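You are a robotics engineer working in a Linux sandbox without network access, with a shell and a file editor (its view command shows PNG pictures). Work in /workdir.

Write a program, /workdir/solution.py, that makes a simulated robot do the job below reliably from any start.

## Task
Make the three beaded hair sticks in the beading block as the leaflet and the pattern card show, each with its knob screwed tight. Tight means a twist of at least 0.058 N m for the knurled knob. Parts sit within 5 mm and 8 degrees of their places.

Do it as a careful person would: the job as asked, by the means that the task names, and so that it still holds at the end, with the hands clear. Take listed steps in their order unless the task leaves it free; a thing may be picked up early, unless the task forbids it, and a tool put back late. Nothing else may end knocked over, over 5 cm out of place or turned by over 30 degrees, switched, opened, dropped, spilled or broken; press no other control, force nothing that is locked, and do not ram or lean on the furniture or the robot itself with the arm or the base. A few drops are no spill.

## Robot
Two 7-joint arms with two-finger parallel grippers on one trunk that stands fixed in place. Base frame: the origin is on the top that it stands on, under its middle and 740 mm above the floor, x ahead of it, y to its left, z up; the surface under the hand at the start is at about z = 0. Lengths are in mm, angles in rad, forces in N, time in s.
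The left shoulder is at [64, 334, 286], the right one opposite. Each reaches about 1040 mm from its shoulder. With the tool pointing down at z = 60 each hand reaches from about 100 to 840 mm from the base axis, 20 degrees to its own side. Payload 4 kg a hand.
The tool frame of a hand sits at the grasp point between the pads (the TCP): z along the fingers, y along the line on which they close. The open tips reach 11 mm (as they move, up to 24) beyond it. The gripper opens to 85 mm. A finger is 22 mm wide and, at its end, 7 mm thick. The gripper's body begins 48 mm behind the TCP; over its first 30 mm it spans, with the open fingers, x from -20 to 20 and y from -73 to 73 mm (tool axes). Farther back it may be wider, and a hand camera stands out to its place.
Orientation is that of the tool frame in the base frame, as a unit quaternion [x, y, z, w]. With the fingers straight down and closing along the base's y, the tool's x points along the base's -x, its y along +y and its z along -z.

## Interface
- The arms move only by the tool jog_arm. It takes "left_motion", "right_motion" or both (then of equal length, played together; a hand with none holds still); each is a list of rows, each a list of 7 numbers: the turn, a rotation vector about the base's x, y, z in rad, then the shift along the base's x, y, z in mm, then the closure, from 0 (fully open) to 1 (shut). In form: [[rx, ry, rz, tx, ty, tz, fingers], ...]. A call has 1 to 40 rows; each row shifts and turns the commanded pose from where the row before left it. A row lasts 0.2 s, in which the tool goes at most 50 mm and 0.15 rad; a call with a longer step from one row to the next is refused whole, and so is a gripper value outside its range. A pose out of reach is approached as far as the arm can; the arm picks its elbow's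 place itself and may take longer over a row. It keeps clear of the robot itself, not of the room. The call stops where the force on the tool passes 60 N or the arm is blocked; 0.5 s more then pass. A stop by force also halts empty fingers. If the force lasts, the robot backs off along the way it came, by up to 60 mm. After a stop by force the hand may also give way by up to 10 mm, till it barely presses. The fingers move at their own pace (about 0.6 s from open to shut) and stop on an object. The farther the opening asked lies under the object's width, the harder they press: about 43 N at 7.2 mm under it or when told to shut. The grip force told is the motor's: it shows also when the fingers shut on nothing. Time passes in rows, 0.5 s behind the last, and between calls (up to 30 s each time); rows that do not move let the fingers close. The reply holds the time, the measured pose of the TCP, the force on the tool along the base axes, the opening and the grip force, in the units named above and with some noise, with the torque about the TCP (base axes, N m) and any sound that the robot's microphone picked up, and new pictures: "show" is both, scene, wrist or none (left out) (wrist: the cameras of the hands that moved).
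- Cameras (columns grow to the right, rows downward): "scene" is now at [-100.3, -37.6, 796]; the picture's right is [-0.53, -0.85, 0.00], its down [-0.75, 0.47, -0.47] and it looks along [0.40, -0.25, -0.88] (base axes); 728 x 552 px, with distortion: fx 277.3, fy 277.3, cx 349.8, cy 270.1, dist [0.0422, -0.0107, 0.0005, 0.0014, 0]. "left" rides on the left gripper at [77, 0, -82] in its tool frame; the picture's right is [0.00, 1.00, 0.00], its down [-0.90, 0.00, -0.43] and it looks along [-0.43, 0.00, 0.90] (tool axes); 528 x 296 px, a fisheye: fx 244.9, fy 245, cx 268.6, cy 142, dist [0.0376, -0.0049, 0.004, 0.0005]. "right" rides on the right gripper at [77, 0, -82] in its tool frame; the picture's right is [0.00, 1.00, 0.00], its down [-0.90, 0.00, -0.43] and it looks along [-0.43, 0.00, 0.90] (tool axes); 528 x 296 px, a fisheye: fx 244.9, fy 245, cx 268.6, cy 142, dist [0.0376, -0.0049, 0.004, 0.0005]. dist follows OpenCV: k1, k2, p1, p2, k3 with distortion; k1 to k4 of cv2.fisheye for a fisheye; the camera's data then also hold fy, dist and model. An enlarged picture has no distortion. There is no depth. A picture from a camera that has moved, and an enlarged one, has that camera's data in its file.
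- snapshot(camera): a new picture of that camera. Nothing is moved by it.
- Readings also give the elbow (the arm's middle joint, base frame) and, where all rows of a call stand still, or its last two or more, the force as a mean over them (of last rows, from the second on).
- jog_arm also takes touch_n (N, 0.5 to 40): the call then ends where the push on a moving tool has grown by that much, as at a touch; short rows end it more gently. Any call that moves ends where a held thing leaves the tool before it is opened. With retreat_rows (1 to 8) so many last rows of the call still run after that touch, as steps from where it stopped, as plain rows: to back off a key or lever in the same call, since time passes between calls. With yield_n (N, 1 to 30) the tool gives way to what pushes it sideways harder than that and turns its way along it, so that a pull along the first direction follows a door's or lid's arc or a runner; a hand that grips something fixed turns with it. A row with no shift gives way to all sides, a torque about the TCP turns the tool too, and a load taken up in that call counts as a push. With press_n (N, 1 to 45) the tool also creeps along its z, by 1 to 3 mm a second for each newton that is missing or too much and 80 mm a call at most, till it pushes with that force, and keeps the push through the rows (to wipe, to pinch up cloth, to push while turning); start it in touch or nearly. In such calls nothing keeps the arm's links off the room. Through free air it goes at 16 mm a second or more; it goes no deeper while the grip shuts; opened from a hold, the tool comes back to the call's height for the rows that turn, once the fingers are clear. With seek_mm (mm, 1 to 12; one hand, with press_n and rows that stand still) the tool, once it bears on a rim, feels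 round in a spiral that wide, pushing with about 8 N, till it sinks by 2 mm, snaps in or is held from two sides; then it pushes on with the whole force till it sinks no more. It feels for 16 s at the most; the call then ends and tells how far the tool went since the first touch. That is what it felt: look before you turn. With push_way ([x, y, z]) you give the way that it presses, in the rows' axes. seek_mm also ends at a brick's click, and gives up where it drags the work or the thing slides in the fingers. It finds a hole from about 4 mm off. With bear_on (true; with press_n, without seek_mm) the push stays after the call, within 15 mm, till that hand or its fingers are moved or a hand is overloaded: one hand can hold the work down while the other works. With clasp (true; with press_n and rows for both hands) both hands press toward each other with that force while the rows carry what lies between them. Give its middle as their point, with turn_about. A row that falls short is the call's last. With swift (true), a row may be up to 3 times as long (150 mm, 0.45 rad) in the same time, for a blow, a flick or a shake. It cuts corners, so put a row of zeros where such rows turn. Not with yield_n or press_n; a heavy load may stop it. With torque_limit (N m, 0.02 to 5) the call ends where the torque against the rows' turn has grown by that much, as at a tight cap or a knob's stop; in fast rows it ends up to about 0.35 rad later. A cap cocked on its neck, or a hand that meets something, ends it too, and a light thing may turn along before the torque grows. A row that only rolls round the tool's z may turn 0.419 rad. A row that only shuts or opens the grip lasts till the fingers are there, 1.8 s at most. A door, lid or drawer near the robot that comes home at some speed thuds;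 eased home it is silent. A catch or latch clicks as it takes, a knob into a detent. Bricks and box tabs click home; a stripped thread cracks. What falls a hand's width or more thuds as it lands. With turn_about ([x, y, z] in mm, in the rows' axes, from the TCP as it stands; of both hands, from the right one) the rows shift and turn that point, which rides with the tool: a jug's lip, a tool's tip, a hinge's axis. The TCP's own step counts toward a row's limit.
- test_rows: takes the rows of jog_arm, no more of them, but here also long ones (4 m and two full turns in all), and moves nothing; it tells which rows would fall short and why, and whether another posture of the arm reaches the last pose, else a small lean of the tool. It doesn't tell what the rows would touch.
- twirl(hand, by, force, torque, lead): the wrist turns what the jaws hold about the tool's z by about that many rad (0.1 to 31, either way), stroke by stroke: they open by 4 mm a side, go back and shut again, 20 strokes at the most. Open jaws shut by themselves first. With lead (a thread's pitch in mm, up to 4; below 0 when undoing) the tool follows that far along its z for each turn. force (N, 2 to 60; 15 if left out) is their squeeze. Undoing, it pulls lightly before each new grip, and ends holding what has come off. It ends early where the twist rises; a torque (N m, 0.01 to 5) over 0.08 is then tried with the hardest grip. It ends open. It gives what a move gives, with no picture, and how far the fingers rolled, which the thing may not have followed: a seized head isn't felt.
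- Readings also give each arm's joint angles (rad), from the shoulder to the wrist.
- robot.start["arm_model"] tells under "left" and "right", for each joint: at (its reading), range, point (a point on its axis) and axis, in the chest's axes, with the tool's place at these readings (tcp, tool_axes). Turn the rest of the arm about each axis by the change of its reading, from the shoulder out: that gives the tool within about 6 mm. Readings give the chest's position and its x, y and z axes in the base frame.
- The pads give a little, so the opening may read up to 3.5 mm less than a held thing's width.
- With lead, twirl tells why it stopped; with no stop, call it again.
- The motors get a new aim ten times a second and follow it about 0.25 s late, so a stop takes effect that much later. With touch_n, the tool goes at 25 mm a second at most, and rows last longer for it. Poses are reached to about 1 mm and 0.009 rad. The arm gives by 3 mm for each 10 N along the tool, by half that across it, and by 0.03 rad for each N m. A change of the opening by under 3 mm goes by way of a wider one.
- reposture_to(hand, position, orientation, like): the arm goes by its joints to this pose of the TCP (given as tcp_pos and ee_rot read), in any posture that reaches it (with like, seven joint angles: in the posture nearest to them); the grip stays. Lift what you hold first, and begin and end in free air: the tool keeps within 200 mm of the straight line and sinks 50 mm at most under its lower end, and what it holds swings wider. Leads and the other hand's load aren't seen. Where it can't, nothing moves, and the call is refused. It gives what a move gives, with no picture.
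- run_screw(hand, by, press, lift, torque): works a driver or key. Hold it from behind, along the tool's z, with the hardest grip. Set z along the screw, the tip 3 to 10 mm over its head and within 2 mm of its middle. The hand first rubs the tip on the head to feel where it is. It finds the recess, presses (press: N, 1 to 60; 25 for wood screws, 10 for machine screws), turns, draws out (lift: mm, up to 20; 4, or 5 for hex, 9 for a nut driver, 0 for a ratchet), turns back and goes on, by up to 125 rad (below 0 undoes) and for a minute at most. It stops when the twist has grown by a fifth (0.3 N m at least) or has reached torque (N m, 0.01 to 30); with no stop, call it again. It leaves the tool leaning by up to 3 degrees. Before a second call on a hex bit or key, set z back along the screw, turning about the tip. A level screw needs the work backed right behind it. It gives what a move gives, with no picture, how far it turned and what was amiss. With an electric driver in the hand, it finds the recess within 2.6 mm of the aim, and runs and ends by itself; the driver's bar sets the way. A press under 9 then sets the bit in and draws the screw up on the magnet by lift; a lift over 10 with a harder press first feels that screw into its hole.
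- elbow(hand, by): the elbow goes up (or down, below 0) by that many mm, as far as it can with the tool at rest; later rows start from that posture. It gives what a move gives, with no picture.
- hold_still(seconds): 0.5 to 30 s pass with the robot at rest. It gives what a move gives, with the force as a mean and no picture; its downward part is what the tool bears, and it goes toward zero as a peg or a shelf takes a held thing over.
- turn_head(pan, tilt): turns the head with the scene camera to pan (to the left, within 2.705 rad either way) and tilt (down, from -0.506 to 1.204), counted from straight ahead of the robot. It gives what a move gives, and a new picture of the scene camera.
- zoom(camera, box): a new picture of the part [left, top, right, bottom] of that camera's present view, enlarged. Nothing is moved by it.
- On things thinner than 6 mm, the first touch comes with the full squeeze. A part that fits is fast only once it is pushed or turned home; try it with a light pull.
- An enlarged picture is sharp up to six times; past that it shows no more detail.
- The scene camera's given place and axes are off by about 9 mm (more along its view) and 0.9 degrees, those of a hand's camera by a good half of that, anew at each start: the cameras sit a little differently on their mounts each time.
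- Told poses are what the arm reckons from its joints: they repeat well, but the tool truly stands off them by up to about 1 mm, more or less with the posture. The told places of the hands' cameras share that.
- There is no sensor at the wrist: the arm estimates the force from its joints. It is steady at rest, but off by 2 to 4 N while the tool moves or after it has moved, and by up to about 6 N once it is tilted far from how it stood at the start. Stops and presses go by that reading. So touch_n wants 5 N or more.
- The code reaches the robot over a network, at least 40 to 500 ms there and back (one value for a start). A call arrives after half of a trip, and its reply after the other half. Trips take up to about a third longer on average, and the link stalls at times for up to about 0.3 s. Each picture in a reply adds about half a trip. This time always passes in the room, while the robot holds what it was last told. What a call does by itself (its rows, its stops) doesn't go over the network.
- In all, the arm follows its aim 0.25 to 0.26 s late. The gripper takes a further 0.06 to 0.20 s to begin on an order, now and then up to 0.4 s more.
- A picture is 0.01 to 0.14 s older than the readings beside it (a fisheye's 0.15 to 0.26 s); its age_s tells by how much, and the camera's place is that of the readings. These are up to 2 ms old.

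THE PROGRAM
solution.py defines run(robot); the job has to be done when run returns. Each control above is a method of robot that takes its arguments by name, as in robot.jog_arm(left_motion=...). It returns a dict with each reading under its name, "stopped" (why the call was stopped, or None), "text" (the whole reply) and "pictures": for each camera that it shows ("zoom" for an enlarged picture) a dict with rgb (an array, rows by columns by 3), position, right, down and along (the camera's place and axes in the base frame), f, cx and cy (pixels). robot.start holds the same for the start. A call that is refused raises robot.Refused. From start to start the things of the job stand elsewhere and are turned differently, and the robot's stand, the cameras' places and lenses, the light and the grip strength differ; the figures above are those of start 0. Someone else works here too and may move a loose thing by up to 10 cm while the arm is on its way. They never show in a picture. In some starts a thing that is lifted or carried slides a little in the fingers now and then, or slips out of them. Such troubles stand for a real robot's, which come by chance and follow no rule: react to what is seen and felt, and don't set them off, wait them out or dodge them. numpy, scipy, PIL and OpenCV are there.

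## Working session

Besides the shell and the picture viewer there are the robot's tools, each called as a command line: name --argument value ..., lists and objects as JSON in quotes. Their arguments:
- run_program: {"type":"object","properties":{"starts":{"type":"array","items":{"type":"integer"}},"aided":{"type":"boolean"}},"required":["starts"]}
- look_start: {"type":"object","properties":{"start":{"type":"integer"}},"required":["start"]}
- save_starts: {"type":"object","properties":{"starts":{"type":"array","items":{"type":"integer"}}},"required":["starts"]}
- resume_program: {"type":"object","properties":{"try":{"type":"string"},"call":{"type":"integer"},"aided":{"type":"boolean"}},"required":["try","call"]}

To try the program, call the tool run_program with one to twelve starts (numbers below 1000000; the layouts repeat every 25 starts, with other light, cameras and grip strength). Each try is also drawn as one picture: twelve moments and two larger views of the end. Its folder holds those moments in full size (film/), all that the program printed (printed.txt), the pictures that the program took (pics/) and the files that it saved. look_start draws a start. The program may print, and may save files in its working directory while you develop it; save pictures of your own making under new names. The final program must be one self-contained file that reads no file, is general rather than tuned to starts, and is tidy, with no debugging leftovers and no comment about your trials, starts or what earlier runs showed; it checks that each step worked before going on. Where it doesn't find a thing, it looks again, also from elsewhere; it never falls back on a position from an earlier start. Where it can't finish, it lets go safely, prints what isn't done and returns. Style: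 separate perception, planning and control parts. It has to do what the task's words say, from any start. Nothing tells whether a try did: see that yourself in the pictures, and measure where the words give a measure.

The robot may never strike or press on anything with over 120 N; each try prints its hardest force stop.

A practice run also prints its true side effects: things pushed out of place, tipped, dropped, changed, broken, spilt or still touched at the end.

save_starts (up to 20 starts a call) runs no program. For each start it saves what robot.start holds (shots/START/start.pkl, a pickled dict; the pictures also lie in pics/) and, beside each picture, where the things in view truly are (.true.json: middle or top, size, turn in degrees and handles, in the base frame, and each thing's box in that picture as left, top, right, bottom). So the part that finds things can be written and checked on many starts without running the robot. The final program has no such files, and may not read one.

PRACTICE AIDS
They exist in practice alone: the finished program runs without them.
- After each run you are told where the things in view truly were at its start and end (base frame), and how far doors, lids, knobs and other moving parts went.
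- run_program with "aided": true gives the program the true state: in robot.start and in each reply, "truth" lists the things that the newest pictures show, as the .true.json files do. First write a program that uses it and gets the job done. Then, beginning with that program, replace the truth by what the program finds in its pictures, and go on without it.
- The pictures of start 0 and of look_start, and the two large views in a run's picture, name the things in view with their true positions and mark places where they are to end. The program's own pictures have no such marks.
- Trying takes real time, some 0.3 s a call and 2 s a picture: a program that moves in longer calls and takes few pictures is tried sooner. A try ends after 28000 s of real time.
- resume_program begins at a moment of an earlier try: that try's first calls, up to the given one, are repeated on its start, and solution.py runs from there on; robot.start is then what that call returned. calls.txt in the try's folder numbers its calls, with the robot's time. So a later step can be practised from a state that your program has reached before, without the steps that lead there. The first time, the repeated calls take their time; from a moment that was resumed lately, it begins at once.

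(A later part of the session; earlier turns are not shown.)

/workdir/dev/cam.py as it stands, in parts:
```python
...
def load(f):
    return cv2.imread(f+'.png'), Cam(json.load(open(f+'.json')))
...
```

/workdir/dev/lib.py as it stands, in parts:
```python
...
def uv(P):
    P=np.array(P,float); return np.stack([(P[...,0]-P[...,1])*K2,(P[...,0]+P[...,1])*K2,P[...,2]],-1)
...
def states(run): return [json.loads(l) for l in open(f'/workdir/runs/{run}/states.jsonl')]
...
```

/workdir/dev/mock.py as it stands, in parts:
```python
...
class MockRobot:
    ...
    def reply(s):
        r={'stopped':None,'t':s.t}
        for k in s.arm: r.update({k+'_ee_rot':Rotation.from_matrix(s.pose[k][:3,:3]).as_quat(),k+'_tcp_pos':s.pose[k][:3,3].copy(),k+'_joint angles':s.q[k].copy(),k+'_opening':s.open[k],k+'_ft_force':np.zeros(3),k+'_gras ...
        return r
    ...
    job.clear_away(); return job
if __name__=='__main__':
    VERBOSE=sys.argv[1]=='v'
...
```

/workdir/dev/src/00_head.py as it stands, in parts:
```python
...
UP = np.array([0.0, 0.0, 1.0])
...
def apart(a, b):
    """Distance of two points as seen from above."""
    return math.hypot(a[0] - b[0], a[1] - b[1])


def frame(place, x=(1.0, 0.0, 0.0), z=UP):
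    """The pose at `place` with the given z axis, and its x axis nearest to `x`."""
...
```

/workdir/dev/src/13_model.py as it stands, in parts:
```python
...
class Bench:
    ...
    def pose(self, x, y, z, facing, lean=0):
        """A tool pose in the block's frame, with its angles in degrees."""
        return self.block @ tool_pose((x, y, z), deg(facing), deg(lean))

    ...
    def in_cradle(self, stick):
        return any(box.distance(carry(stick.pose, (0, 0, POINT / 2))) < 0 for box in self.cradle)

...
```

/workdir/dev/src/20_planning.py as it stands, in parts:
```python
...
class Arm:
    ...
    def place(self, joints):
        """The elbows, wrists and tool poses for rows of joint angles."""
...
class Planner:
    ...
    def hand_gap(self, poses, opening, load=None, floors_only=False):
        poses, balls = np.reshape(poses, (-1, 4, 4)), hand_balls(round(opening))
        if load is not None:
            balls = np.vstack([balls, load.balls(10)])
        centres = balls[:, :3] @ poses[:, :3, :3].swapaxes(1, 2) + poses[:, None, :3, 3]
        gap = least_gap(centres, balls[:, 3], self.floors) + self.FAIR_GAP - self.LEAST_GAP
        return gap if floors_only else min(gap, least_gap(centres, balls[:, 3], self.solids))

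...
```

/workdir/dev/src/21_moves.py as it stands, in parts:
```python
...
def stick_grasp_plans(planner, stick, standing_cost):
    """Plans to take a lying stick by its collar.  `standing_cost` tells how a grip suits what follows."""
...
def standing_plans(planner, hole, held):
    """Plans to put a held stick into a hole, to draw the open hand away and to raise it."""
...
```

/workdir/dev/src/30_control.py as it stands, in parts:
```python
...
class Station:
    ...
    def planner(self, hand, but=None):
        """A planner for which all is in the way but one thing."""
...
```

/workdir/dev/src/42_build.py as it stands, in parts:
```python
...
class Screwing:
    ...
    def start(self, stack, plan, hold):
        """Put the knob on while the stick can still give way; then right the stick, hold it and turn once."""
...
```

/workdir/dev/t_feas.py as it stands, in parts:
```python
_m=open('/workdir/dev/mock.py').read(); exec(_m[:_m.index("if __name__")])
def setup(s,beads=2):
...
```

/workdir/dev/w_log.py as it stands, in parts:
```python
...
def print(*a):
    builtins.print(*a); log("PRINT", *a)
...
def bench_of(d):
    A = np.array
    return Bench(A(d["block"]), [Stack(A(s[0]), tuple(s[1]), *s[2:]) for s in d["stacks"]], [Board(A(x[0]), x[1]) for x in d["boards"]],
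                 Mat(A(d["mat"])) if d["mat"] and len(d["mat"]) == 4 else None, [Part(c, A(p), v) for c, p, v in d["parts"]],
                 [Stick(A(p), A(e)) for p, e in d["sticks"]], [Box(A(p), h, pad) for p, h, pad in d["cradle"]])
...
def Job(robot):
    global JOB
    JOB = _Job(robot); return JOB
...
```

```bash
cd /workdir; cat > dev/t_39.py <<'E'
exec(open('/workdir/dev/mock.py').read().split("if __name__")[0])
S=states('031_start39'); d=S[-1]; b=bench_of(d)
for s in b.sticks: print(uv(s.pose[:3,3]),s.pose[:3,2],uv(s.seen_from))
for c in b.cradle: print('cradle',uv(c.pose[:3,3]),c.half,c.pad)
print([(uv(x.pose[:3,3]),x.width) for x in b.boards]); print([(p.colour,uv(p.place).round().tolist(),p.votes) for p in b.parts])
robot=MockRobot()
for k,q in zip(('left','right'),d['joints']): robot.q[k]=np.array(q); robot.pose[k]=robot.arm[k].place(robot.q[k])[2][0]
robot.open={'left':28.,'right':60.}; robot.start.update(robot.reply())
job=Job(robot); st=job.station; st.bench=b
stack=sorted(b.stacks,key=lambda s:-apart(s.hole,st.left.arm.shoulder))[1]
for stick in b.sticks:
    pl=st.planner(st.left,stick)
    for lean in np.radians([0,-10,-20,-30,12]):
        held = frame((-5, 0, 16), (0, 1, 0), (math.cos(lean), 0, math.sin(lean)))
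        print(round(math.degrees(lean)), next((p.cost for p in standing_plans(pl,stack.hole,held)),None))
    print(uv(stick.pose[:3,3]),[round(p.cost,1) for p in stick_grasp_plans(pl,stick.pose,lambda l:0)])
E
python dev/t_39.py
```

```text
[ 195.97 -124.4    31.34] [ 0.7  -0.71 -0.03] [375.36 -32.62 415.68]
[190.73 -32.56  20.64] [ 0.7  -0.71  0.01] [375.36 -32.62 415.68]
cradle [ 142.97 -123.83   12.  ] [12. 28. 53.] 4
cradle [137.69 -80.18  12.  ] [12. 28. 53.] 4
cradle [137.73 -32.29  12.  ] [12. 28. 53.] 4
[(array([495.89, 171.64,   0.  ]), 260), (array([34.2 , 79.29,  0.  ]), 420)]
[('yellow', [825.0, -256.0, 7.0], 9), ('pink', [777.0, -207.0, 7.0], 9), ('teal', [449.0, -145.0, 7.0], 9), ('yellow', [519.0, -181.0, 7.0], 8), ('brass', [589.0, 7.0, 7.0], 8), ('red', [700.0, -99.0, 15.0], 8), ('green', [505.0, -82.0, 7.0], 8), ('teal', [617.0, -248.0, 7.0], 8), ('white', [636.0, -125.0, 17.0], 8), ('brass', [709.0, -219.0, 7.0], 7), ('purple', [703.0, 48.0, 7.0], 6), ('pink', [568.0, 78.0, 7.0], 5), ('brass', [914.0, -14.0, 7.0], 5), ('blue', [695.0, 92.0, 7.0], 5), ('white', [945.0, -116.0, 9.0], 5)]
0 2.3059227965431877
-10 0.9742329731376629
-20 0.7369095129881942
-30 1.02587424959503
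12 None
[ 195.97 -124.4    31.34] []
0 2.3059227965431877
-10 0.9742329731376629
-20 0.7369095129881942
-30 1.02587424959503
12 None
[190.73 -32.56  20.64] [np.float64(3.2), np.float64(3.6), np.float64(3.9), np.float64(4.0), np.float64(4.3), np.float64(4.6), np.float64(4.8), np.float64(4.8), np.float64(5.1), np.float64(5.4), np.float64(5.6), np.float64(6.2), np.float64(6.9), np.float64(8.2), np.float64(8.3), np.float64(8.8), np.float64(9.5)]
```

```bash
cd /workdir; cat dev/src/12_parts.py
```

```text
# ---- Beads and knobs -----------------------------------------------------------------

@dataclass(eq=False)
class Part:
    """A bead or knob on the table.  `fit` is its pose, once it has been seen from near by."""
    colour: str
    place: np.ndarray
    votes: int = 1
    fit: Fit = None

    @property
    def shape(self):
        return KIT[self.colour]

    @property
    def is_sure(self):
        """Marks on the pale table can pass for a white bead in a view or two."""
        return self.colour != "white" or self.votes > 2 or self.fit is not None

    def box(self):
        return Box.rod(self.place - UP, self.place + UP, self.shape.radius + (1 if self.fit else 2.5))


def in_plain_sight(eye, point, solids):
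    way = point + np.linspace(0, 0.85, 60)[:, None] * (eye - point)
    return all(solid.distance(way).min() > 0 for solid in solids)


def coloured_spots(rgb, step):
    """Colour and pixels of each patch that has a part's size."""
    hue, saturation, value = hsv(smooth(rgb, 0.7))
    for names, (middle, spread) in FAMILIES.items():
        strong = saturation > (0.42 if names == GOLDEN else 0.3)
        mask = (np.abs(wrap(hue - middle, 360)) < spread) & strong & (value > 0.15)
        mask = cv2.morphologyEx(np.uint8(mask), cv2.MORPH_CLOSE, np.ones((3, 3), np.uint8))
        for patch in blobs(mask):
            sides = sorted(cv2.minAreaRect(np.float32(np.column_stack(patch) * step))[1])
            if 70 < len(patch[0]) * step ** 2 < 650 and sides[0] > 8 and sides[1] < 36:
                yield hue_name(hue[patch]), patch


def white_spots(rgb, step, on_mat):
    """A white bead shows as a dark hole in a ring that is bright all round."""
    _, saturation, value = hsv(rgb)
    ring, value = ring_kernel(5, 6.5, step), smooth(value, 1 / step)
    level, tint = (cv2.filter2D(channel, -1, ring) for channel in (value, saturation))
    around = cv2.filter2D(value, -1, ring_kernel(13, 18, step))
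    hole = (cv2.erode(value, np.uint8(ring > 0)) - value) / (level + 0.01)
    hole *= (tint < 0.22) & (level > 0.35) & (level > around * np.where(on_mat, 1.1, 0.92))
    return [("white", ([row], [column])) for row, column in peaks(hole, 0.05, 8)]


def spot_parts(views, area, solids, mat):
    """The parts that the views show within a grid of points, best attested first."""
    points, step = area + 10 * UP, norm(area[0, 1] - area[0, 0])
    on_mat = mat.box.distance(area) < 1 if mat else False
    groups = []
    for view in views:
        rgb = view.sample(points)
        for colour, patch in [*coloured_spots(rgb, step), *white_spots(rgb, step, on_mat)]:
            point = points[patch].mean(0)
            if unit(view.eye - point)[2] < 0.6 or not in_plain_sight(view.eye, point, solids):
                continue
            top = (9 if colour == "white" else 7) + (MAT_HEIGHT if mat and mat.inside(point) > 0 else 0)
            point = view.on_level(view.project(point), top)
            group = next((group for group in groups
                          if alike(group[0][0], colour) and apart(group[0][1], point) < 13), None)
            if group is None:
                groups.append(group := [])
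            group.append((colour, point))
    parts = []
    for group in sorted(groups, key=lambda group: (group[0][0] == "white", -len(group))):
        colours, places = zip(*group)
        part = Part(max(colours, key=colours.count), np.median(places, axis=0), len(group))
        is_free = all(solid.distance(at_height(part.place, 3)) > 0 for solid in solids)
        if is_free and all(apart(part.place, other.place) > 12 for other in parts):
            parts.append(part)
    return sorted(parts, key=lambda part: -part.votes)


def upright_poses(shape, place, floor):
    return [(frame(at_height(place, floor + shape.height / 2), heading(spin)), LEVEL + turning(UP))
            for spin in np.arange(0, shape.pitch - 0.1, 0.2)]


def resting_poses(shape, place, mat):
    """Each way that a part can rest at a place, with the freedoms that it then has."""
    depth = mat.inside(place) if mat else -100
    for floor in [0.0] * bool(depth < 3) + [MAT_HEIGHT] * bool(depth > -6):
        yield from upright_poses(shape, place, floor)
        for way in np.arange(0, math.pi * (2 if shape.has_top else 1), 0.2):
            yield frame(at_height(place, floor + shape.width / 2), UP, heading(way)), LEVEL + turning(UP)
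    if -shape.radius - 3 < depth < 4:
        hinge = np.cross(mat.inward(place), UP)
        for slope in (0.35, 0.6, 0.85):
            height = shape.width / 2 * math.sin(slope) + shape.height / 2 * (math.cos(slope) - 1)
            for pose, _ in upright_poses(shape, place, height):
                pose = moved(pose, turn=hinge * slope)
                yield pose, LEVEL + turning(hinge) + sliding(UP) + turning(pose[:3, 2]) * (not shape.is_round)


def locate(shape, guesses, views, reach):
    """The best fit to all views, from pairs of a rough pose and its freedoms."""
    rough = []
    for pose, freedoms in guesses:
        pose = sweep(shape, pose, views[-1], reach).pose
        rough.append((sum(sweep(shape, pose, view, 1).evidence for view in views), pose, freedoms))
    rough.sort(key=lambda entry: -entry[0])
    return best_of(refine(shape, pose, views, freedoms) for _, pose, freedoms in rough[:5])


def colour_at(view, place, radius):
    disc = grid(frame(place, view.pose[:3, 0], view.eye - place), (-radius, radius), (-radius, radius), 0.5)
    return colour_of(view.sample(disc))


def is_shown(fit, colour, view):
    """Whether a view has both the edges and the colour of a fit."""
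    return sweep(fit.shape, fit.pose, view, 1).quality > 0.24 and alike(colour, colour_at(view, fit.place, 6))


def measure_part(part, views, mat):
    """The part's colour and pose from close views, or None if it is not at its place."""
    fits = {colour: locate(KIT[colour], resting_poses(KIT[colour], part.place, mat), views,
                           3 if part.fit else 8)
            for colour in KIT if alike(colour, part.colour)}
    colour = max(fits, key=lambda name: fits[name].evidence + 4 * (name == part.colour))
    return (colour, fits[colour]) if is_shown(fits[colour], colour, views[-1]) else None


def measure_held(shape, expected, tool, view):
    """A held part's pose in the tool's frame.  Between the pads it can only slide and swing."""
    pose, hinge = tool @ expected, tool[:3, 1]
    ahead = unit(np.cross(hinge, pose[:3, 2]))

    def fit_with(swings, freedoms):
        slides = [moved(pose, ahead * k, hinge * swing) for k in np.arange(-7, 7.1, 0.5) for swing in swings]
        rough = max(slides, key=lambda trial: sweep(shape, trial, view, 0).evidence - 0.5 * norm(trial - pose))
        return refine(shape, rough, [view], sliding(ahead, hinge) + freedoms, stiffness=0.3)

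    straight, swung = fit_with([0], []), fit_with(np.arange(-0.3, 0.31, 0.1), turning(hinge))
    fit = swung if swung.quality > straight.quality + 0.06 else straight
    return Fit(shape, inverse(tool) @ fit.pose, fit.found, fit.sought)


# ---- Sticks --------------------------------------------------------------------------

@dataclass(eq=False)
class Stick:
    """A lying stick.  Until it is seen from near by, its place is unsure along the line of sight."""
    pose: np.ndarray
    seen_from: np.ndarray

    def box(self):
        return stick_box(self.pose, 8)

    def is_near(self, other):
        return abs(self.pose[:3, 2] @ other.pose[:3, 2]) > 0.9 and other.box().distance(self.pose[:3, 3]) < 16

    def cradle(self):
        """The piece of the cradle under its shaft."""
        on_table = frame(at_height(self.pose[:3, 3], 0), UP, at_height(self.pose[:3, 2], 0))
        return Box.spanning(on_table, (0, -28, POINT), (24, 28, 0), pad=4)


def stick_box(pose, radius=COLLAR):
    return Box.rod(*carry(pose, [(0, 0, POINT), (0, 0, TIP)]), radius)


def line_strength(image, way, length, middles):
    """How far lines at `middles` pixels along `way` all stand out from both their sides."""
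    def nearby(source, distance, direction):
        return np.roll(source, np.round(-distance * heading(direction)[:2]).astype(int), (1, 0))

    line = np.mean([nearby(image, k, way) for k in np.linspace(-length / 2, length / 2, 9)], axis=0)
    line -= np.maximum(nearby(line, 4, way + math.pi / 2), nearby(line, 4, way - math.pi / 2))
    return np.min([nearby(line, middle, way) for middle in middles], axis=0)


def spot_sticks(view, others, area, solids):
    """The lying sticks in a view, each a dark line that goes on as a golden one.  Other views tell their height."""
    points, step = area + 14 * UP, norm(area[0, 1] - area[0, 0])
    hue, saturation, value = hsv(view.sample(points))
    dark = smooth(-np.log(value + 0.1) / 2, 0.6)
    gold = smooth(saturation * (np.abs(hue - HUES["brass"] - 3) < 10) * (value > 0.2), 0.6)
    ways = np.arange(0, 2 * math.pi, deg(3))
    scores = np.array([np.minimum(line_strength(dark, way, 30 / step, np.array([-75, -48, -21]) / step),
                                  line_strength(gold, way, 24 / step, np.array([18, 50]) / step))
                       for way in ways])
    row = frame((0, 0, 0), area[0, 1] - area[0, 0])
    sticks = []
    for at in peaks(scores.max(0), 0.06, 4)[:12]:
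        way = carry(row, heading(ways[scores[:, at[0], at[1]].argmax()]))
        stick = Stick(frame(points[at], UP, way), view.eye)
        if in_plain_sight(view.eye, points[at], solids) and not any(map(stick.is_near, sticks)):
            ends = carry(stick.pose, [(0, 0, POINT), (0, 0, TIP)])
            helpers = [other for other in others if other is not view and other.shows(ends, 10).all()]
            stick.pose = measure_stick(stick, helpers + [view])
            sticks += [stick] * (stick.pose is not None)
    return sticks


def shows_pin(pose, view):
    """Whether a golden line stands out from its surroundings where a stick has its pin."""
    across = unit(np.cross(pose[:3, 2], view.eye - pose[:3, 3]))
    line = carry(pose, [(0, 0, z) for z in range(15, 56, 4)])
    hue, saturation, _ = hsv(view.sample(line + np.array([-8, 8, -1, 0, 1])[:, None, None] * across))
    return (abs(np.median(hue[2:]) - HUES["brass"] - 3) < 8
            and np.median(saturation[2:].max(0) - saturation[:2].max(0)) > 0.1)


def measure_stick(stick, views):
    """A lying stick's pose, in its cradle or on the table, or None if it is not there."""
    place, along = stick.pose[:3, 3], unit(at_height(stick.pose[:3, 2], 0))
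    sight, across = place - stick.seen_from, np.cross(UP, along)
    rising, guesses = (sliding(UP) + turning(across, by=0.015)) * (len(views) > 1), []
    for height, slide, swing in itertools.product((20.0, COLLAR), (-4, 6, 16), np.arange(-0.06, 0.07, 0.03)):
        pose = moved(frame(place, UP, along), sight * (height - place[2]) / sight[2] + slide * along, swing * UP)
        guesses.append((pose, LEVEL + turning(UP, by=0.015) + rising))
    fit = locate(STICK, guesses, views, 7)
    is_there = sweep(STICK, fit.pose, views[-1], 1).quality > 0.24 and shows_pin(fit.pose, views[-1])
    return fit.pose if is_there else None


def measure_held_stick(expected, tool, views):
    """A held stick's pose in the tool's frame."""
    pose = tool @ expected
    along, hinge = pose[:3, 2], tool[:3, 1]
    across = np.cross(hinge, along)
    slides = [moved(pose, along * k + across * m, hinge * swing)
              for k in np.arange(-9, 9.1, 1.5) for m in (0, -3, 3) for swing in np.arange(-0.18, 0.19, 0.045)]
    slides.sort(key=lambda trial: norm(trial - pose) - sum(sweep(STICK, trial, view, 0).evidence for view in views))
    freedoms = sliding(along, across, hinge) + turning(hinge, across, by=0.012)
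    fit = best_of(refine(STICK, trial, views, freedoms, stiffness=0.3) for trial in [pose, *slides[:3]])
    return Fit(STICK, inverse(tool) @ fit.pose, fit.found, fit.sought)


def tip_height(hole):
    return hole[2] - HOLE_DEPTH + TIP - POINT


def measure_tip(view, hole, bare):
    """The tip of the stick that stands loosely in a hole, with `bare` mm of its pin showing."""
    pin = Shape([(radius, z - TIP) for radius, z in [(PIN_END[0][0], TIP - min(bare, 25)), *PIN_END]])
    place = at_height(hole, tip_height(hole))
    for reach in (8, 1.5):
        place = sweep(pin, frame(place, z=place - hole), view, reach).place
    fit = refine(pin, frame(place, z=place - hole), [view], LEVEL)
    golden = colour_at(view, fit.place - 3 * UP, 1.5) in GOLDEN
    return fit.place if fit.quality > 0.38 and golden else None


def measure_knob(hole, seat, views):
    """The knob on the stick in a hole, at most its thread's run above its seat, or None if it is not there."""
    guesses = [(frame(at_height(hole, seat + KNOB.height / 2 + gap)), LEVEL + sliding(UP))
               for gap in np.linspace(0, THREAD_RUN, 4)]
    fit = locate(KNOB, guesses, views, 10)
    return fit.place if is_shown(fit, "brass", views[-1]) else None


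def measure_gap(hole, knob, bead, views):
    """How far a knob stands above the top bead, whose shape is given."""
    axis, closed = unit(knob - hole), (KNOB.height + bead.height) / 2
    knob = refine(KNOB, frame(knob, z=axis), views, LEVEL + sliding(UP)).place
    guesses = [(frame(knob - (closed + gap) * axis, pose[:3, 0], axis), freedoms + sliding(UP))
               for gap in np.linspace(0, THREAD_RUN, 3) for pose, freedoms in upright_poses(bead, knob, 0)]
    return (knob - locate(bead, guesses, views, 1).place) @ axis - closed
```

```bash
cd /workdir; cat dev/src/10_view.py; cat dev/src/13_model.py | head -5
```

```text
# ======================================================================================
# Perception
# ======================================================================================

class Camera:
    """A lens at a told pose.  `seat`, shared by all pictures of one camera, corrects the pose."""

    def __init__(self, picture, seat, told=None):
        self.told = frame(picture["position"], picture["right"], picture["along"]) if told is None else told
        self.seat = seat
        self.focal = np.array([picture["f"], picture.get("fy", picture["f"])], float)
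        self.centre = np.array([picture["cx"], picture["cy"]], float) - 0.5
        self.fisheye = picture.get("model") == "fisheye"
        self.dist = np.array(picture.get("dist", np.zeros(5)), float)
        self.size = np.array(picture["rgb"].shape[1::-1])

    @property
    def pose(self):
        return self.told @ self.seat

    @property
    def eye(self):
        return self.pose[:3, 3]

    def project(self, points):
        pose, k = self.pose, self.dist
        local = (np.asarray(points, float) - pose[:3, 3]) @ pose[:3, :3]
        flat, depth = local[..., :2], local[..., 2:]
        if self.fisheye:
            radius = np.maximum(norm(flat, axis=-1, keepdims=True), 1e-9)
            angle = np.arctan2(radius, depth)
            flat = flat * angle / radius * np.polyval([*k[::-1], 1], angle ** 2)
        else:
            flat = flat / np.maximum(depth, 1.0)
            if k.any():
                square = np.minimum(np.sum(flat ** 2, axis=-1, keepdims=True), 4.0)
                skew = k[[3, 2]]
                flat = (flat * (np.polyval([k[4], k[1], k[0], 1], square) + 2 * (flat @ skew)[..., None])
                        + skew * square)
        return flat * self.focal + self.centre

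    def rays(self, pixels):
        flat = ((np.asarray(pixels, float) - self.centre) / self.focal).reshape(-1, 1, 2)
        undo = cv2.fisheye.undistortPoints if self.fisheye else cv2.undistortPoints
        flat = undo(flat, np.eye(3), self.dist).reshape(np.shape(pixels))
        return unit(np.concatenate([flat, np.ones_like(flat[..., :1])], -1) @ self.pose[:3, :3].T)

    def on_level(self, pixels, z):
        rays = self.rays(pixels)
        return self.eye + rays * (z - self.eye[2]) / np.minimum(rays[..., 2:], -1e-3)

    def shows(self, points, border=0):
        pixels = self.project(points)
        return np.all((pixels >= border) & (pixels <= self.size - 1 - border), axis=-1)

    def scale(self, point):
        """Pixels to the mm at a point."""
        return norm(self.project(point + self.pose[:3, 0]) - self.project(point))


class View(Camera):
    """A picture, freed of its colour cast."""

    def __init__(self, picture, seat):
        super().__init__(picture, seat)
        rgb = picture["rgb"].astype(np.float32) / 255
        some = rgb[::3, ::3].reshape(-1, 3)
        pale = some[(some.min(1) > 0.8 * some.max(1)) & (some.max(1) > 0.4) & (some.max(1) < 0.98)]
        if len(pale) > 200:
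            white = pale[pale.sum(1) >= np.median(pale.sum(1))].mean(0)
            rgb *= white.mean() / white
        self.rgb = rgb
        self._edges = {}

    def sample(self, points):
        """The colours at a grid of points; black where the picture does not reach."""
        return cv2.remap(self.rgb, self.project(points).astype(np.float32), None, cv2.INTER_LINEAR)

    def edges(self, blur, spread=0.0):
        """How clearly an edge runs through each pixel, as a vector at twice the edge's angle."""
        key = round(max(blur, 0.8), 1), round(spread, 1)
        if key not in self._edges:
            if spread:
                self._edges[key] = cv2.GaussianBlur(self.edges(blur), (0, 0), spread)
            else:
                tones = np.log(cv2.GaussianBlur(self.rgb, (0, 0), key[0]) + 0.08)
                tones = 2 * tones - tones.mean(2, keepdims=True)
                across, down = (cv2.Sobel(tones, -1, *order) * key[0] / 8 for order in ((1, 0), (0, 1)))
                xx, yy, xy = (np.sum(a * b, 2) for a, b in ((across, across), (down, down), (across, down)))
                strength = np.sqrt(xx + yy) + 1e-6
                half = 0.02 + 3 * np.median(strength)
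                self._edges[key] = np.dstack([yy - xx, -2 * xy]) / (strength * (strength + half))[..., None]
        return self._edges[key]


def grid(pose, x_range, y_range, step):
    """Points in rows on the xy plane of a pose."""
    x, y = np.meshgrid(*map(np.arange, *zip(x_range, y_range), np.broadcast_to(step, 2)))
    return carry(pose, np.dstack([x, y, np.zeros_like(x)]))


def smooth(image, sigma):
    return cv2.GaussianBlur(image.astype(np.float32), (0, 0), sigma)


def hsv(rgb):
    """Hue in degrees, saturation and value."""
    return cv2.split(cv2.cvtColor(rgb, cv2.COLOR_RGB2HSV))


def peaks(score, least, spacing):
    """Rows and columns of the local maxima above `least`, highest first."""
    around = cv2.dilate(score, np.ones((2 * spacing + 1,) * 2, np.uint8))
    found = np.argwhere((score >= around) & (score > least))
    return [tuple(at) for at in found[np.argsort(-score[tuple(found.T)])]]


def blobs(mask):
    """Rows and columns of each connected patch of a mask."""
    count, labels, boxes, _ = cv2.connectedComponentsWithStats(mask.astype(np.uint8), connectivity=4)
    for label in range(1, count):
        left, top, width, height, area = boxes[label]
        if area >= 6:
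            rows, columns = np.nonzero(labels[top:top + height, left:left + width] == label)
            yield rows + top, columns + left


def ring_kernel(inner, outer, step):
    ticks = np.arange(-math.ceil(outer / step), math.ceil(outer / step) + 1) * step
    radius = np.hypot(*np.meshgrid(ticks, ticks))
    kernel = ((radius >= inner) & (radius <= outer)).astype(np.float32)
    return kernel / kernel.sum()


def meeting_point(eyes, rays):
    """The point nearest to all rays; the last but one axis counts the rays."""
    across = np.eye(3) - rays[..., :, None] * rays[..., None, :]
    pull = (across @ np.asarray(eyes)[..., None]).sum(-3)
    return np.linalg.solve(across.sum(-3) + 1e-9 * np.eye(3), pull)[..., 0]


# ---- Fitting a known shape to the edges in pictures ----------------------------------

def edge_match(shape, pose, view, edges, shifts=np.zeros((1, 2))):
    """For each shift in the picture: the edge length that is found, and the length looked for."""
    middles, spans, weights = shape.edges(pose, view.eye)
    start, end = view.project([middles - spans / 2, middles + spans / 2])
    x, y = (end - start).T
    length = np.hypot(x, y) + 1e-9
    weights = weights * length / view.scale(pose[:3, 3])
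    way = np.column_stack([x * x - y * y, 2 * x * y]) * (weights / length ** 2)[:, None]
    pixels = ((start + end) / 2 + shifts[:, None]).astype(np.float32)
    inside = np.all((pixels[0] >= 0) & (pixels[0] < view.size), axis=1)
    found = cv2.remap(edges, pixels, None, cv2.INTER_LINEAR)
    return np.einsum("sij,ij->s", found, way), weights[inside].sum()


@dataclass
class Fit:
    shape: Shape
    pose: np.ndarray
    found: float
    sought: float

    @property
    def evidence(self):
        """Edges that show speak for the pose, and those that are missing against it."""
        return self.found - 0.25 * self.sought

    @property
    def quality(self):
        return self.found / max(self.sought, 1.0)

    @property
    def place(self):
        return self.pose[:3, 3]


def sweep(shape, pose, view, reach, at=(0.0, 0.0, 0.0)):
    """The best fit among level shifts of a pose by up to `reach`; `at` is the point that counts."""
    point = carry(pose, at)
    scale = view.scale(point)
    ticks = np.arange(-reach, reach + 0.01, 0.5)
    shifts = np.array([(x, y) for x in ticks for y in ticks if math.hypot(x, y) <= reach]) * scale
    shifts = shifts[np.argsort(norm(shifts, axis=1))]
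    found, sought = edge_match(shape, pose, view, view.edges(0.2 * scale, 0.3 * scale), shifts)
    best = np.argmax(found)
    shift = view.on_level(view.project(point) + shifts[best], point[2]) - point
    return Fit(shape, moved(pose, shift), found[best], sought)


def refine(shape, pose, views, freedoms, stiffness=0.0):
    """The best fit near a pose.

    Each freedom is a shift and a turn of about the size to try; `stiffness` is the evidence
    that one such step has to bring.
    """
    freedoms = np.array([np.concatenate(freedom) for freedom in freedoms], float)
    maps = [view.edges(0.2 * view.scale(pose[:3, 3])) for view in views]

    def fit_at(steps):
        change = steps @ freedoms
        trial = moved(pose, change[:3], change[3:])
        found, sought = zip(*(edge_match(shape, trial, *pair) for pair in zip(views, maps)))
        return Fit(shape, trial, float(np.sum(found)), sum(sought))

    count = len(freedoms)
    best = minimize(lambda steps: stiffness * steps @ steps - fit_at(steps).evidence, np.zeros(count),
                    method="Nelder-Mead",
                    options={"initial_simplex": np.vstack([np.zeros(count), np.eye(count)]),
                             "xatol": 0.04, "fatol": 0.02})
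    return fit_at(best.x)


def sliding(*directions):
    return [(0.5 * np.asarray(direction), np.zeros(3)) for direction in directions]


def turning(*axes, by=0.06):
    return [(np.zeros(3), by * np.asarray(axis)) for axis in axes]


def best_of(fits):
    return max(fits, key=lambda fit: fit.evidence)


LEVEL = sliding((1, 0, 0), (0, 1, 0))


# ---- What is known of the bench ------------------------------------------------------

@dataclass(eq=False)
```

```bash
cd /workdir; cat >> dev/t_39.py <<'E'
stick=b.sticks[0]
print('--- sensitivity')
for du,dv,z in [(0,0,20),(5,3.6,31),(5,3.6,20),(0,0,31),(-4,0,20),(4,0,20),(8,0,20),(0,-3,20),(0,3,20),(4,-3,20),(8,-4,20),(0,0,14),(0,0,25)]:
    stick.pose=frame(W(191+du,-128+dv,z),UP,W(1,0,0)); pl=st.planner(st.left,stick)
    P=list(stick_grasp_plans(pl,stick.pose,lambda l:0 if l<0.1 else None))
    print(du,dv,z,b.in_cradle(stick),len(P),[round(float(p.cost),1) for p in P[:5]], [round(float(pl.hand_gap(p.way,28)),1) for p in P[:5]])
E
python dev/t_39.py | sed -n '/--- sens/,$p'
```

```text
--- sensitivity
0 0 20 True 6 [4.5, 4.8, 5.2, 5.6, 6.1] [8.8, 8.7, 8.6, 11.1, 9.2]
5 3.6 31 False 0 [] []
5 3.6 20 True 6 [4.5, 4.8, 5.3, 5.6, 6.1] [8.8, 8.7, 8.6, 11.1, 9.2]
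0 0 31 False 0 [] []
-4 0 20 True 6 [4.5, 4.8, 5.2, 5.5, 5.6] [8.8, 8.7, 8.6, 4.9, 11.1]
4 0 20 True 5 [4.5, 4.8, 5.3, 5.6, 6.1] [8.8, 8.7, 8.6, 11.1, 9.2]
8 0 20 True 5 [4.5, 4.8, 5.3, 5.6, 6.1] [8.8, 8.2, 8.6, 11.1, 9.2]
0 -3 20 True 5 [4.5, 4.8, 5.2, 5.6, 6.1] [8.8, 8.7, 8.6, 11.1, 9.2]
0 3 20 True 7 [4.5, 4.8, 5.2, 5.6, 6.1] [8.8, 8.7, 8.6, 11.1, 9.2]
4 -3 20 True 5 [4.5, 4.8, 5.3, 5.6, 6.1] [8.8, 8.7, 8.6, 11.1, 9.2]
8 -4 20 True 5 [4.5, 5.3, 5.6, 5.6, 6.1] [7.7, 8.6, 5.8, 11.1, 9.2]
0 0 14 True 3 [4.8, 5.6, 6.1] [9.1, 8.9, 9.1]
0 0 25 True 7 [4.5, 4.8, 5.2, 5.5, 6.1] [9.0, 13.7, 11.1, 16.1, 13.3]
```

```bash
cd /workdir; grep -n "PRINT\|STOP\|sound\|==== STEP" runs/031_start38/log.txt | cut -c1-220 | tail -50; cat runs/031_start38/printed.txt | tail -20
```

```text
1:==== STEP run [] t 0
79:==== STEP stand [array([504.7, -40. ,  50. ])] t 140.7
111:==== STEP stand [array([429.7, -40.1,  50. ])] t 198.1
142:==== STEP stand [array([354.7, -40.3,  50. ])] t 253.1
173:==== STEP add_bead [array([354.7, -40.3,  50. ])] t 308.5
210:==== STEP add_bead [array([429.7, -40.1,  50. ])] t 362.7
240: 207 t= 407.8 cpu= 0.0 jog_a r [30, 6] [430.3 -39.5 143.5] o=14.3 g=22 F=[-0.3 -0.1 -0.2] STOP stopped in row 30 (right hand): the force on the tool change feel_to<put_on<add_bead
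246:==== STEP add_bead [array([504.7, -40. ,  50. ])] t 412.8
298: 253 t= 492.7 cpu= 0.0 jog_a r [30, 6] [501.1 -39.6 142.8] o=18.5 g=22 F=[ 0.1 -1.4  0.3] STOP stopped in row 30 (right hand): the force on the tool change feel_to<put_on<add_bead
304:==== STEP add_bead [array([354.7, -40.3,  50. ])] t 497.9
339:==== STEP add_bead [array([429.7, -40.1,  50. ])] t 545.8
366: 305 t= 584.8 cpu= 0.0 jog_a r [24, 6] [430.1 -40.4 157.4] o=15.6 g=23 F=[-0.1  0.8  1.4] STOP stopped in row 24 (right hand): the force on the tool change feel_to<put_on<add_bead
372:==== STEP add_bead [array([504.7, -40. ,  50. ])] t 589.9
424: 351 t= 661.4 cpu= 0.0 jog_a r [26, 6] [499.5 -39.6 152.5] o=14.0 g=22 F=[ 1.4 -0.5  0.2] STOP stopped in row 26 (right hand): the force on the tool change feel_to<put_on<add_bead
430:==== STEP add_bead [array([354.7, -40.3,  50. ])] t 666.3
459: 378 t= 709.8 cpu= 0.0 jog_a r [20, 6] [356.  -40.  165.4] o=14.3 g=23 F=[ 1.4 -1.4  0.6] STOP stopped in row 20 (right hand): the force on the tool change feel_to<put_on<add_bead
465:==== STEP add_bead [array([429.7, -40.1,  50. ])] t 714.8
495: 406 t= 756.3 cpu= 0.0 jog_a r [18, 6] [429.5 -41.2 169.4] o=14.0 g=23 F=[ 0.4  1.7 -2.3] STOP stopped in row 18 (right hand): the force on the tool change feel_to<put_on<add_bead
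501:==== STEP add_bead [array([504.7, -40. ,  50. ])] t 761.4
530: 433 t= 801.2 cpu= 0.0 jog_a r [20, 6] [500.5 -39.7 164.6] o=15.6 g=23 F=[-0.4 -0.8  0.1] STOP stopped in row 20 (right hand): the force on the tool change feel_to<put_on<add_bead
536:==== STEP add_bead [array([354.7, -40.3,  50. ])] t 805.9
563: 458 t= 842.8 cpu= 0.0 jog_a r [13, 6] [360.1 -37.  196.5] o=15.6 g=23 F=[ 0.1 -0.1 -0.8] STOP stopped in row 6 (right hand): the force on the tool changed feel_to<put_on<add_bead
571: 464 t= 853.2 cpu= 0.0 jog_a r [13, 6] [358.  -37.4 175.1] o=15.6 g=23 F=[-0.1 -0.6 -0.1] STOP stopped in row 13 (right hand): the force on the tool change feel_to<put_on<add_bead
577:==== STEP add_bead [array([429.7, -40.1,  50. ])] t 858.1
606: 491 t= 897.3 cpu= 0.0 jog_a r [12, 6] [431.1 -38.7 183. ] o=18.7 g=23 F=[-0.3  1.5  0. ] STOP stopped in row 12 (right hand): the force on the tool change feel_to<put_on<add_bead
612:==== STEP add_bead [array([504.7, -40. ,  50. ])] t 902.2
673:==== STEP add_knob [array([354.7, -40.3,  50. ])] t 1001.7
707: 572 t=1062.7 cpu= 0.0 jog_a r [13, 6] [357.2 -35.9 195.7] o=13.3 g=23 F=[ 0.6 -0.4 -1.2] STOP stopped in row 13 (right hand): the force on the tool change feel_to<put_on<start<screw_on<add_knob
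711: 576 t=1074.4 cpu= 0.0 jog_a r [10, 7] [355.3 -41.4 197.5] o=13.3 g=23 F=[ 0.9  0.7 -4.2] STOP stopped in row 6 (right hand): the force on the tool changed feel_to<resists_pull<start<screw_on<add_knob
751: 613 t=1214.7 cpu= 0.0 twirl r [3.5, 60, 0.07540000000000001, 0.7] [360.6 -43.2 193.8] o=21.3 g=0 F=[ 0.8 -0.3 -1.6] STOP the twist at the wrist rose to the torque asked for | fingers rolled: 0.297 twirl<withstands<t
752: 614 t=1227.3 cpu= 0.0 twirl r [1, 60, 0.07540000000000001, 0.7] [360.6 -42.9 193.8] o=21.3 g=0 F=[-0.9 -0.4 -1.8] STOP the twist at the wrist rose to the torque asked for | fingers rolled: 0.035 twirl<withstands<tig
769:==== STEP add_knob [array([429.7, -40.1,  50. ])] t 1252.4
792: 647 t=1288.2 cpu= 0.5 repos l [] [-20.6 209.  450.7] o=60.1 g=0 F=[ 0.4 -0.7 -0.4] q=[1.08, -0.3, -0.04, 1.64, -0.01, 1.8, -0.34] dq=1.10 STOP stopped (right hand): the held thing left the tool; the comm reach<add_k
793:PRINT trying again: the left hand was stopped: stopped (right hand): the held thing left the tool; the commanded pose is now the measured one
857: 701 t=1393.0 cpu= 0.0 jog_a r [13, 6] [429.  -41.5 196. ] o=13.5 g=23 F=[ 0.1 -1.8  0. ] STOP stopped in row 13 (right hand): the force on the tool change feel_to<put_on<start<screw_on<add_knob
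861: 705 t=1404.8 cpu= 0.0 jog_a r [10, 7] [429.1 -40.2 199.7] o=13.5 g=22 F=[ 0.8 -0.5 -0.8] STOP stopped in row 7 (right hand): the force on the tool changed feel_to<resists_pull<start<screw_on<add_knob
890: 733 t=1542.0 cpu= 0.0 twirl r [3.5, 60, 0.07540000000000001, 0.7] [435.8 -38.7 194.4] o=20.3 g=0 F=[ 0.2 -0.6 -0.9] STOP the twist at the wrist rose to the torque asked for | fingers rolled: 0.489 twirl<withstands<t
891: 734 t=1554.6 cpu= 0.0 twirl r [1, 60, 0.07540000000000001, 0.7] [436.3 -38.6 194.2] o=21.6 g=0 F=[ 1.3  0.8 -1. ] STOP the twist at the wrist rose to the torque asked for | fingers rolled: 0.035 twirl<withstands<tig
908:==== STEP add_knob [array([504.7, -40. ,  50. ])] t 1581.0
932:PRINT trying again: no brass part is to be seen
953:PRINT trying again: no brass part is to be seen
974:PRINT trying again: no brass part is to be seen
995:PRINT trying again: no brass part is to be seen
1016:PRINT trying again: no brass part is to be seen
1037:PRINT trying again: no brass part is to be seen
1069:PRINT trying again: the brass part is not where it was
1091:PRINT giving up: no brass part is to be seen
1094:PRINT stick 1 is done
1095:PRINT stick 2 is done
1096:PRINT stick 3 is not done: its knob is not tight
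trying again: the left hand was stopped: stopped (right hand): the held thing left the tool; the commanded pose is now the measured one
trying again: no brass part is to be seen
trying again: no brass part is to be seen
trying again: no brass part is to be seen
trying again: no brass part is to be seen
trying again: no brass part is to be seen
trying again: no brass part is to be seen
trying again: the brass part is not where it was
giving up: no brass part is to be seen
stick 1 is done
stick 2 is done
stick 3 is not done: its knob is not tight
```

```bash
cd /workdir; sed -n 769,826p runs/031_start38/log.txt | cut -c1-250; grep -n "647\|646\|645" runs/031_start38/calls.txt | cut -c1-400 | head
```

```text
==== STEP add_knob [array([429.7, -40.1,  50. ])] t 1252.4
 629 t=1256.5 cpu= 0.0 repos l [] [-20.9 209.1 450.8] o=28.1 g=0 F=[ 0.8 -0.5 -0.4] q=[1.08, -0.3, -0.04, 1.64, -0.01, 1.8, -0.34] dq=0.07 reach<go_to<rest<go_for<fetch<add_knob
 630 t=1258.1 cpu= 0.0 jog_a l [1] [-20.6 209.  450.7] o=60.1 g=0 F=[ 0.5 -0.6 -0.1] open_to<reach<go_to<rest<go_for<fetch<add_knob
 631 t=1261.6 cpu= 0.1 repos r [] [ 734.7 -252.7  207.1] o=60.3 g=0 F=[-1.3 -0.8 -1.7] q=[-1.15, 0.48, -0.35, 1.59, 0.18, 1.1, -0.81] dq=0.05 reach<take<go_for<fetch<add_knob
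 632 t=1261.6 cpu= 0.0 test_ r [2] reach<take<go_for<fetch<add_knob
 633 t=1263.7 cpu= 0.0 jog_a r [1] [ 734.5 -252.8  207.3] o=28.3 g=0 F=[-0.8 -1.4 -1.2] open_to<reach<take<go_for<fetch<add_knob
 634 t=1265.2 cpu= 0.0 hold_ r [0.5] [ 734.5 -252.8  207.3] o=28.3 g=0 F=[-0.4 -1.2 -1.4] wait<close_up<examine<take<go_for<fetch<add_knob
 635 t=1265.2 cpu= 0.0 zoom r [[226, 55, 314, 143]] close_up<examine<take<go_for<fetch<add_knob
      * is_shown (True, 'brass', 0.58, 'brass', array([ 734.5, -253.5,    7.5]), 'TRUE knurled knob [ 734.7 -253.9    8. ] tilt 0 yaw -135.0')
      * measure_part ('brass', array([ 734.6, -252.6,    7. ]), ('brass', 'q=0.65 at=[ 734.5 -253.5    7.5] axis=[0.0, 0.0, 1.0]'), 'TRUE knurled knob [ 734.7 -253.9    8. ] tilt 0 yaw -135.0')
 636 t=1265.2 cpu= 1.3 test_ r [2] reach<take<go_for<fetch<add_knob
 637 t=1269.5 cpu= 0.0 jog_a r [1] [ 734.5 -252.8  207.3] o=26.5 g=0 F=[-0.1 -1.7 -0.9] open_to<reach<take<go_for<fetch<add_knob
 638 t=1271.0 cpu= 0.0 jog_a r [3] [ 734.5 -253.    81.3] o=26.5 g=0 F=[ 0.7 -2.3 -1.8] glide<reach<take<go_for<fetch<add_knob
 639 t=1272.5 cpu= 0.0 hold_ r [0.5] [ 734.5 -253.    81.2] o=26.5 g=0 F=[ 1.2 -1.8 -1.8] wait<close_up<examine<take<go_for<fetch<add_knob
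 640 t=1272.5 cpu= 0.0 zoom r [[227, 102, 315, 190]] close_up<examine<take<go_for<fetch<add_knob
      * is_shown (True, 'brass', 0.65, 'brass', array([ 734.5, -253.5,    7.5]), 'TRUE knurled knob [ 734.7 -253.9    8. ] tilt 0 yaw -135.0')
      * measure_part ('brass', array([ 734.5, -253.5,    7.5]), ('brass', 'q=0.69 at=[ 734.5 -253.5    7.5] axis=[0.0, 0.0, 1.0]'), 'TRUE knurled knob [ 734.7 -253.9    8. ] tilt 0 yaw -135.0')
 641 t=1272.5 cpu= 1.3 test_ r [2] reach<take<go_for<fetch<add_knob
 642 t=1276.4 cpu= 0.0 jog_a r [2] [ 734.8 -253.4   81.6] o=26.5 g=0 F=[-0.7 -0.3  0.3] glide<reach<take<go_for<fetch<add_knob
 643 t=1279.9 cpu= 0.0 jog_a r [12, 8] [ 734.7 -253.3   25.8] o=26.5 g=0 F=[ 1.5 -0.1 -1.1] feel_to<pick_up<take<go_for<fetch<add_knob
 644 t=1281.3 cpu= 0.0 jog_a r [1] [ 734.5 -253.4   25.8] o=13.3 g=23 F=[ 0.4  0.5 -1. ] grip<pick_up<take<go_for<fetch<add_knob
 645 t=1283.4 cpu= 0.0 jog_a r [6] [ 734.2 -253.4  196.6] o=13.3 g=23 F=[ 1.  -3.6 -2.8] glide<pick_up<take<go_for<fetch<add_knob
 646 t=1286.5 cpu= 0.0 repos r [] [ 549.5 -190.3  240.3] o=3.1 g=3 F=[-0.3 -2.3  0.1] q=[-1.36, 0.16, -0.07, 2.07, -0.48, 1.22, -0.82] dq=0.07 reach<go_to<rest<add_knob
 647 t=1288.2 cpu= 0.5 repos l [] [-20.6 209.  450.7] o=60.1 g=0 F=[ 0.4 -0.7 -0.4] q=[1.08, -0.3, -0.04, 1.64, -0.01, 1.8, -0.34] dq=1.10 STOP stopped (right hand): the held thing left the tool; the comm reach<add_knob
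PRINT trying again: the left hand was stopped: stopped (right hand): the held thing left the tool; the commanded pose is now the measured one
 648 t=1289.7 cpu= 0.0 hold_ r [0.5] [ 549.5 -190.3  240.2] o=0.0 g=19 F=[-0.7 -2.6  1.4] wait
 649 t=1289.7 cpu= 0.0 test_ l [1] reach<go_to<rest<go_for<fetch<add_knob
 650 t=1291.4 cpu= 0.0 jog_a l [1] [-20.6 209.  450.7] o=60.1 g=0 F=[ 0.7 -0.4 -0.3] glide<reach<go_to<rest<go_for<fetch<add_knob
 651 t=1294.0 cpu= 0.7 repos r [] [ 582.6 -162.3  352.4] o=0.0 g=18 F=[ 0.9 -1.4 -0.5] q=[-1.24, -0.08, -0.15, 1.86, -0.4, 1.34, -0.68] dq=0.16 reach<take<go_for<fetch<add_knob
 652 t=1297.0 cpu= 0.0 repos r [] [513.1  12.3 206.7] o=0.0 g=18 F=[ 0.5 -3.6  0.2] q=[-0.78, 0.23, -0.83, 2.04, 0.21, 0.96, -0.15] dq=0.06 reach<take<go_for<fetch<add_knob
 653 t=1298.4 cpu= 0.0 jog_a r [1] [513.5  11.9 206.9] o=28.1 g=0 F=[ 0.  -2.6 -0.5] open_to<reach<take<go_for<fetch<add_knob
 654 t=1299.9 cpu= 0.0 hold_ r [0.5] [513.5  11.9 206.9] o=28.1 g=0 F=[ 0.6 -2.7 -1.2] wait<close_up<examine<take<go_for<fetch<add_knob
 655 t=1299.9 cpu= 0.0 zoom r [[226, 55, 314, 143]] close_up<examine<take<go_for<fetch<add_knob
      * is_shown (True, 'brass', 0.62, 'brass', array([512.3,  11.8,   7.5]), 'TRUE hair stick [502.8 -38.9  89. ] tilt 2 yaw -30.0')
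      * measure_part ('brass', array([513.4,  12. ,   7. ]), ('brass', 'q=0.72 at=[512.3  11.8   7.5] axis=[0.0, 0.0, 1.0]'), 'TRUE hair stick [502.8 -38.9  89. ] tilt 2 yaw -30.0')
 656 t=1306.6 cpu= 3.2 repos r [] [511.9  48.2 194.3] o=28.1 g=0 F=[-0.6  0.5 -3.7] q=[-0.26, 0.37, -0.5, 1.87, 0.31, 1.14, 0.4] dq=0.02 reach<take<go_for<fetch<add_knob
 657 t=1306.6 cpu= 0.0 test_ r [2] reach<take<go_for<fetch<add_knob
 658 t=1308.8 cpu= 0.0 jog_a r [1] [512.1  48.1 194.4] o=26.0 g=0 F=[-0.5 -0.1 -4. ] open_to<reach<take<go_for<fetch<add_knob
 659 t=1310.3 cpu= 0.0 jog_a r [3] [512.2  24.9  81.4] o=26.0 g=0 F=[ 1.  -2.4 -0.7] glide<reach<take<go_for<fetch<add_knob
 660 t=1311.9 cpu= 0.0 hold_ r [0.5] [512.   24.5  81.9] o=26.0 g=0 F=[ 0.3 -1.5 -2.1] wait<close_up<examine<take<go_for<fetch<add_knob
 661 t=1311.9 cpu= 0.0 zoom r [[228, 98, 316, 186]] close_up<examine<take<go_for<fetch<add_knob
      * is_shown (True, 'brass', 0.65, 'brass', array([512.5,  11.7,   7.5]), 'TRUE hair stick [502.8 -38.9  89. ] tilt 2 yaw -30.0')
      * measure_part ('brass', array([512.3,  11.8,   7.5]), ('brass', 'q=0.69 at=[512.5  11.7   7.5] axis=[0.0, 0.0, 1.0]'), 'TRUE hair stick [502.8 -38.9  89. ] tilt 2 yaw -30.0')
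 662 t=1311.9 cpu= 3.3 test_ r [2] reach<take<go_for<fetch<add_knob
 663 t=1317.5 cpu= 0.0 jog_a r [1] [513.1  24.6  82.1] o=26.0 g=0 F=[-1.  -0.9 -2.1] glide<reach<take<go_for<fetch<add_knob
 664 t=1321.0 cpu= 0.0 jog_a r [12, 8] [512.5  12.7  27.6] o=26.0 g=0 F=[ 3.3 -1.5 -3.1] feel_to<pick_up<take<go_for<fetch<add_knob
 665 t=1322.5 cpu= 0.0 jog_a r [1] [512.6  12.8  27.9] o=13.5 g=23 F=[ 2.4 -1.5 -2.8] grip<pick_up<take<go_for<fetch<add_knob
 666 t=1324.7 cpu= 0.0 jog_a r [6] [512.   47.4 194. ] o=13.5 g=22 F=[-2.1  0.7 -4.5] glide<pick_up<take<go_for<fetch<add_knob
 667 t=1327.7 cpu= 0.3 repos r [] [740.2  61.4 137.9] o=13.5 g=23 F=[-1.5 -1.1 -2.3] q=[-0.21, 0.78, -0.01, 1.27, 0.15, 1.26, 0.67] dq=0.01 reach<put_down<go_for<fetch<add_knob
 668 t=1327.7 cpu= 0.0 test_ r [2] reach<put_down<go_for<fetch<add_knob
 669 t=1329.8 cpu= 0.0 jog_a r [3] [739.8  61.2  43.5] o=13.5 g=23 F=[ 1.8 -0.6 -1.2] glide<reach<put_down<go_for<fetch<add_knob
 670 t=1332.4 cpu= 0.0 jog_a r [8, 6] [740.1  61.5  28. ] o=13.5 g=22 F=[-1.5 -0.4 -2.2] feel_to<put_down<go_for<fetch<add_knob
 671 t=1333.8 cpu= 0.0 jog_a r [1] [740.2  61.7  28.4] o=25.5 g=0 F=[-1.4 -0.6 -2.4] open_to<put_down<go_for<fetch<add_knob
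 672 t=1335.8 cpu= 0.0 jog_a r [5] [739.8  61.4 138.6] o=25.5 g=0 F=[ 0.6  0.2 -2.5] glide<put_down<go_for<fetch<add_knob
 673 t=1335.8 cpu= 0.1 test_ r [3] reach<take<go_for<fetch<add_knob
 674 t=1338.1 cpu= 0.0 jog_a r [1] [739.6  61.4 137.9] o=27.6 g=0 F=[ 0.3 -0.2 -2.1] open_to<reach<take<go_for<fetch<add_knob
 675 t=1339.5 cpu= 0.0 jog_a r [2] [739.6  60.6 207.3] o=27.6 g=0 F=[ 0.2  1.4 -1.4] glide<reach<take<go_for<fetch<add_knob
 676 t=1341.0 cpu= 0.0 hold_ r [0.5] [739.6  60.5 207.6] o=27.6 g=0 F=[ 0.4  1.  -1.5] wait<close_up<examine<take<go_for<fetch<add_knob
344:344 646.0 s jog_arm
645:645 1283.4 s jog_arm
646:646 1286.5 s reposture_to
647:647 1288.2 s reposture_to
```

```bash
cd /workdir; grep -l "left the tool" runs/*/log.txt runs/*/printed.txt 2>/dev/null; grep -h "slipped\|left the tool" runs/*/printed.txt | cut -c1-200 | sort | uniq -c; ls runs | tail -40 | tr '\n' ' '
```

```text
runs/031_start38/log.txt
runs/031_start38/printed.txt
      1 trying again: the left hand was stopped: stopped (right hand): the held thing left the tool; the commanded pose is now the measured one
020_start0 021_start0 021_start1 021_start2 021_start3 022_start10 022_start11 022_start4 022_start5 022_start6 022_start7 022_start8 022_start9 023_start0 023_start2 023_start6 023_start9 024_start9 025_start0 025_start1 025_start17 025_start9 026_start0 026_start1 026_start17 026_start9 027_start0 027_start1 027_start17 027_start9 028_start9 029_start9 030_start0 030_start12 030_start2 030_start9 031_start38 031_start39 031_start40 031_start41 
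```

```bash
cd /workdir; ls runs/031_start38/pics | tail -5; ls runs/031_start38/film; python - <<'E'
import json,glob
for f in sorted(glob.glob('/workdir/runs/031_start38/pics/*.true.json')):
    for t in json.load(open(f))['things']:
        if t['centre'][2]<-5: print(f,t); break
t=json.load(open('/workdir/shots/0/pics/000_scene.true.json'))
print(t.keys()); print([x['name'] for x in t['things']])
E
```

```text
987_right.png
988_zoom.json
988_zoom.png
989_zoom.json
989_zoom.png
00_0s.png
01_60s.png
02_111s.png
03_179s.png
04_281s.png
05_436s.png
06_698s.png
07_859s.png
08_1063s.png
09_1310s.png
10_1631s.png
11_1923s.png
dict_keys(['time_s', 'things'])
['hair stick', 'cube bead', 'disc bead', 'barrel bead', 'hexagon bead', 'hair stick', 'barrel bead', 'hexagon bead', 'cube bead', 'disc bead', 'hair stick', 'disc bead', 'cube bead', 'hexagon bead', 'barrel bead', 'knurled knob']
```

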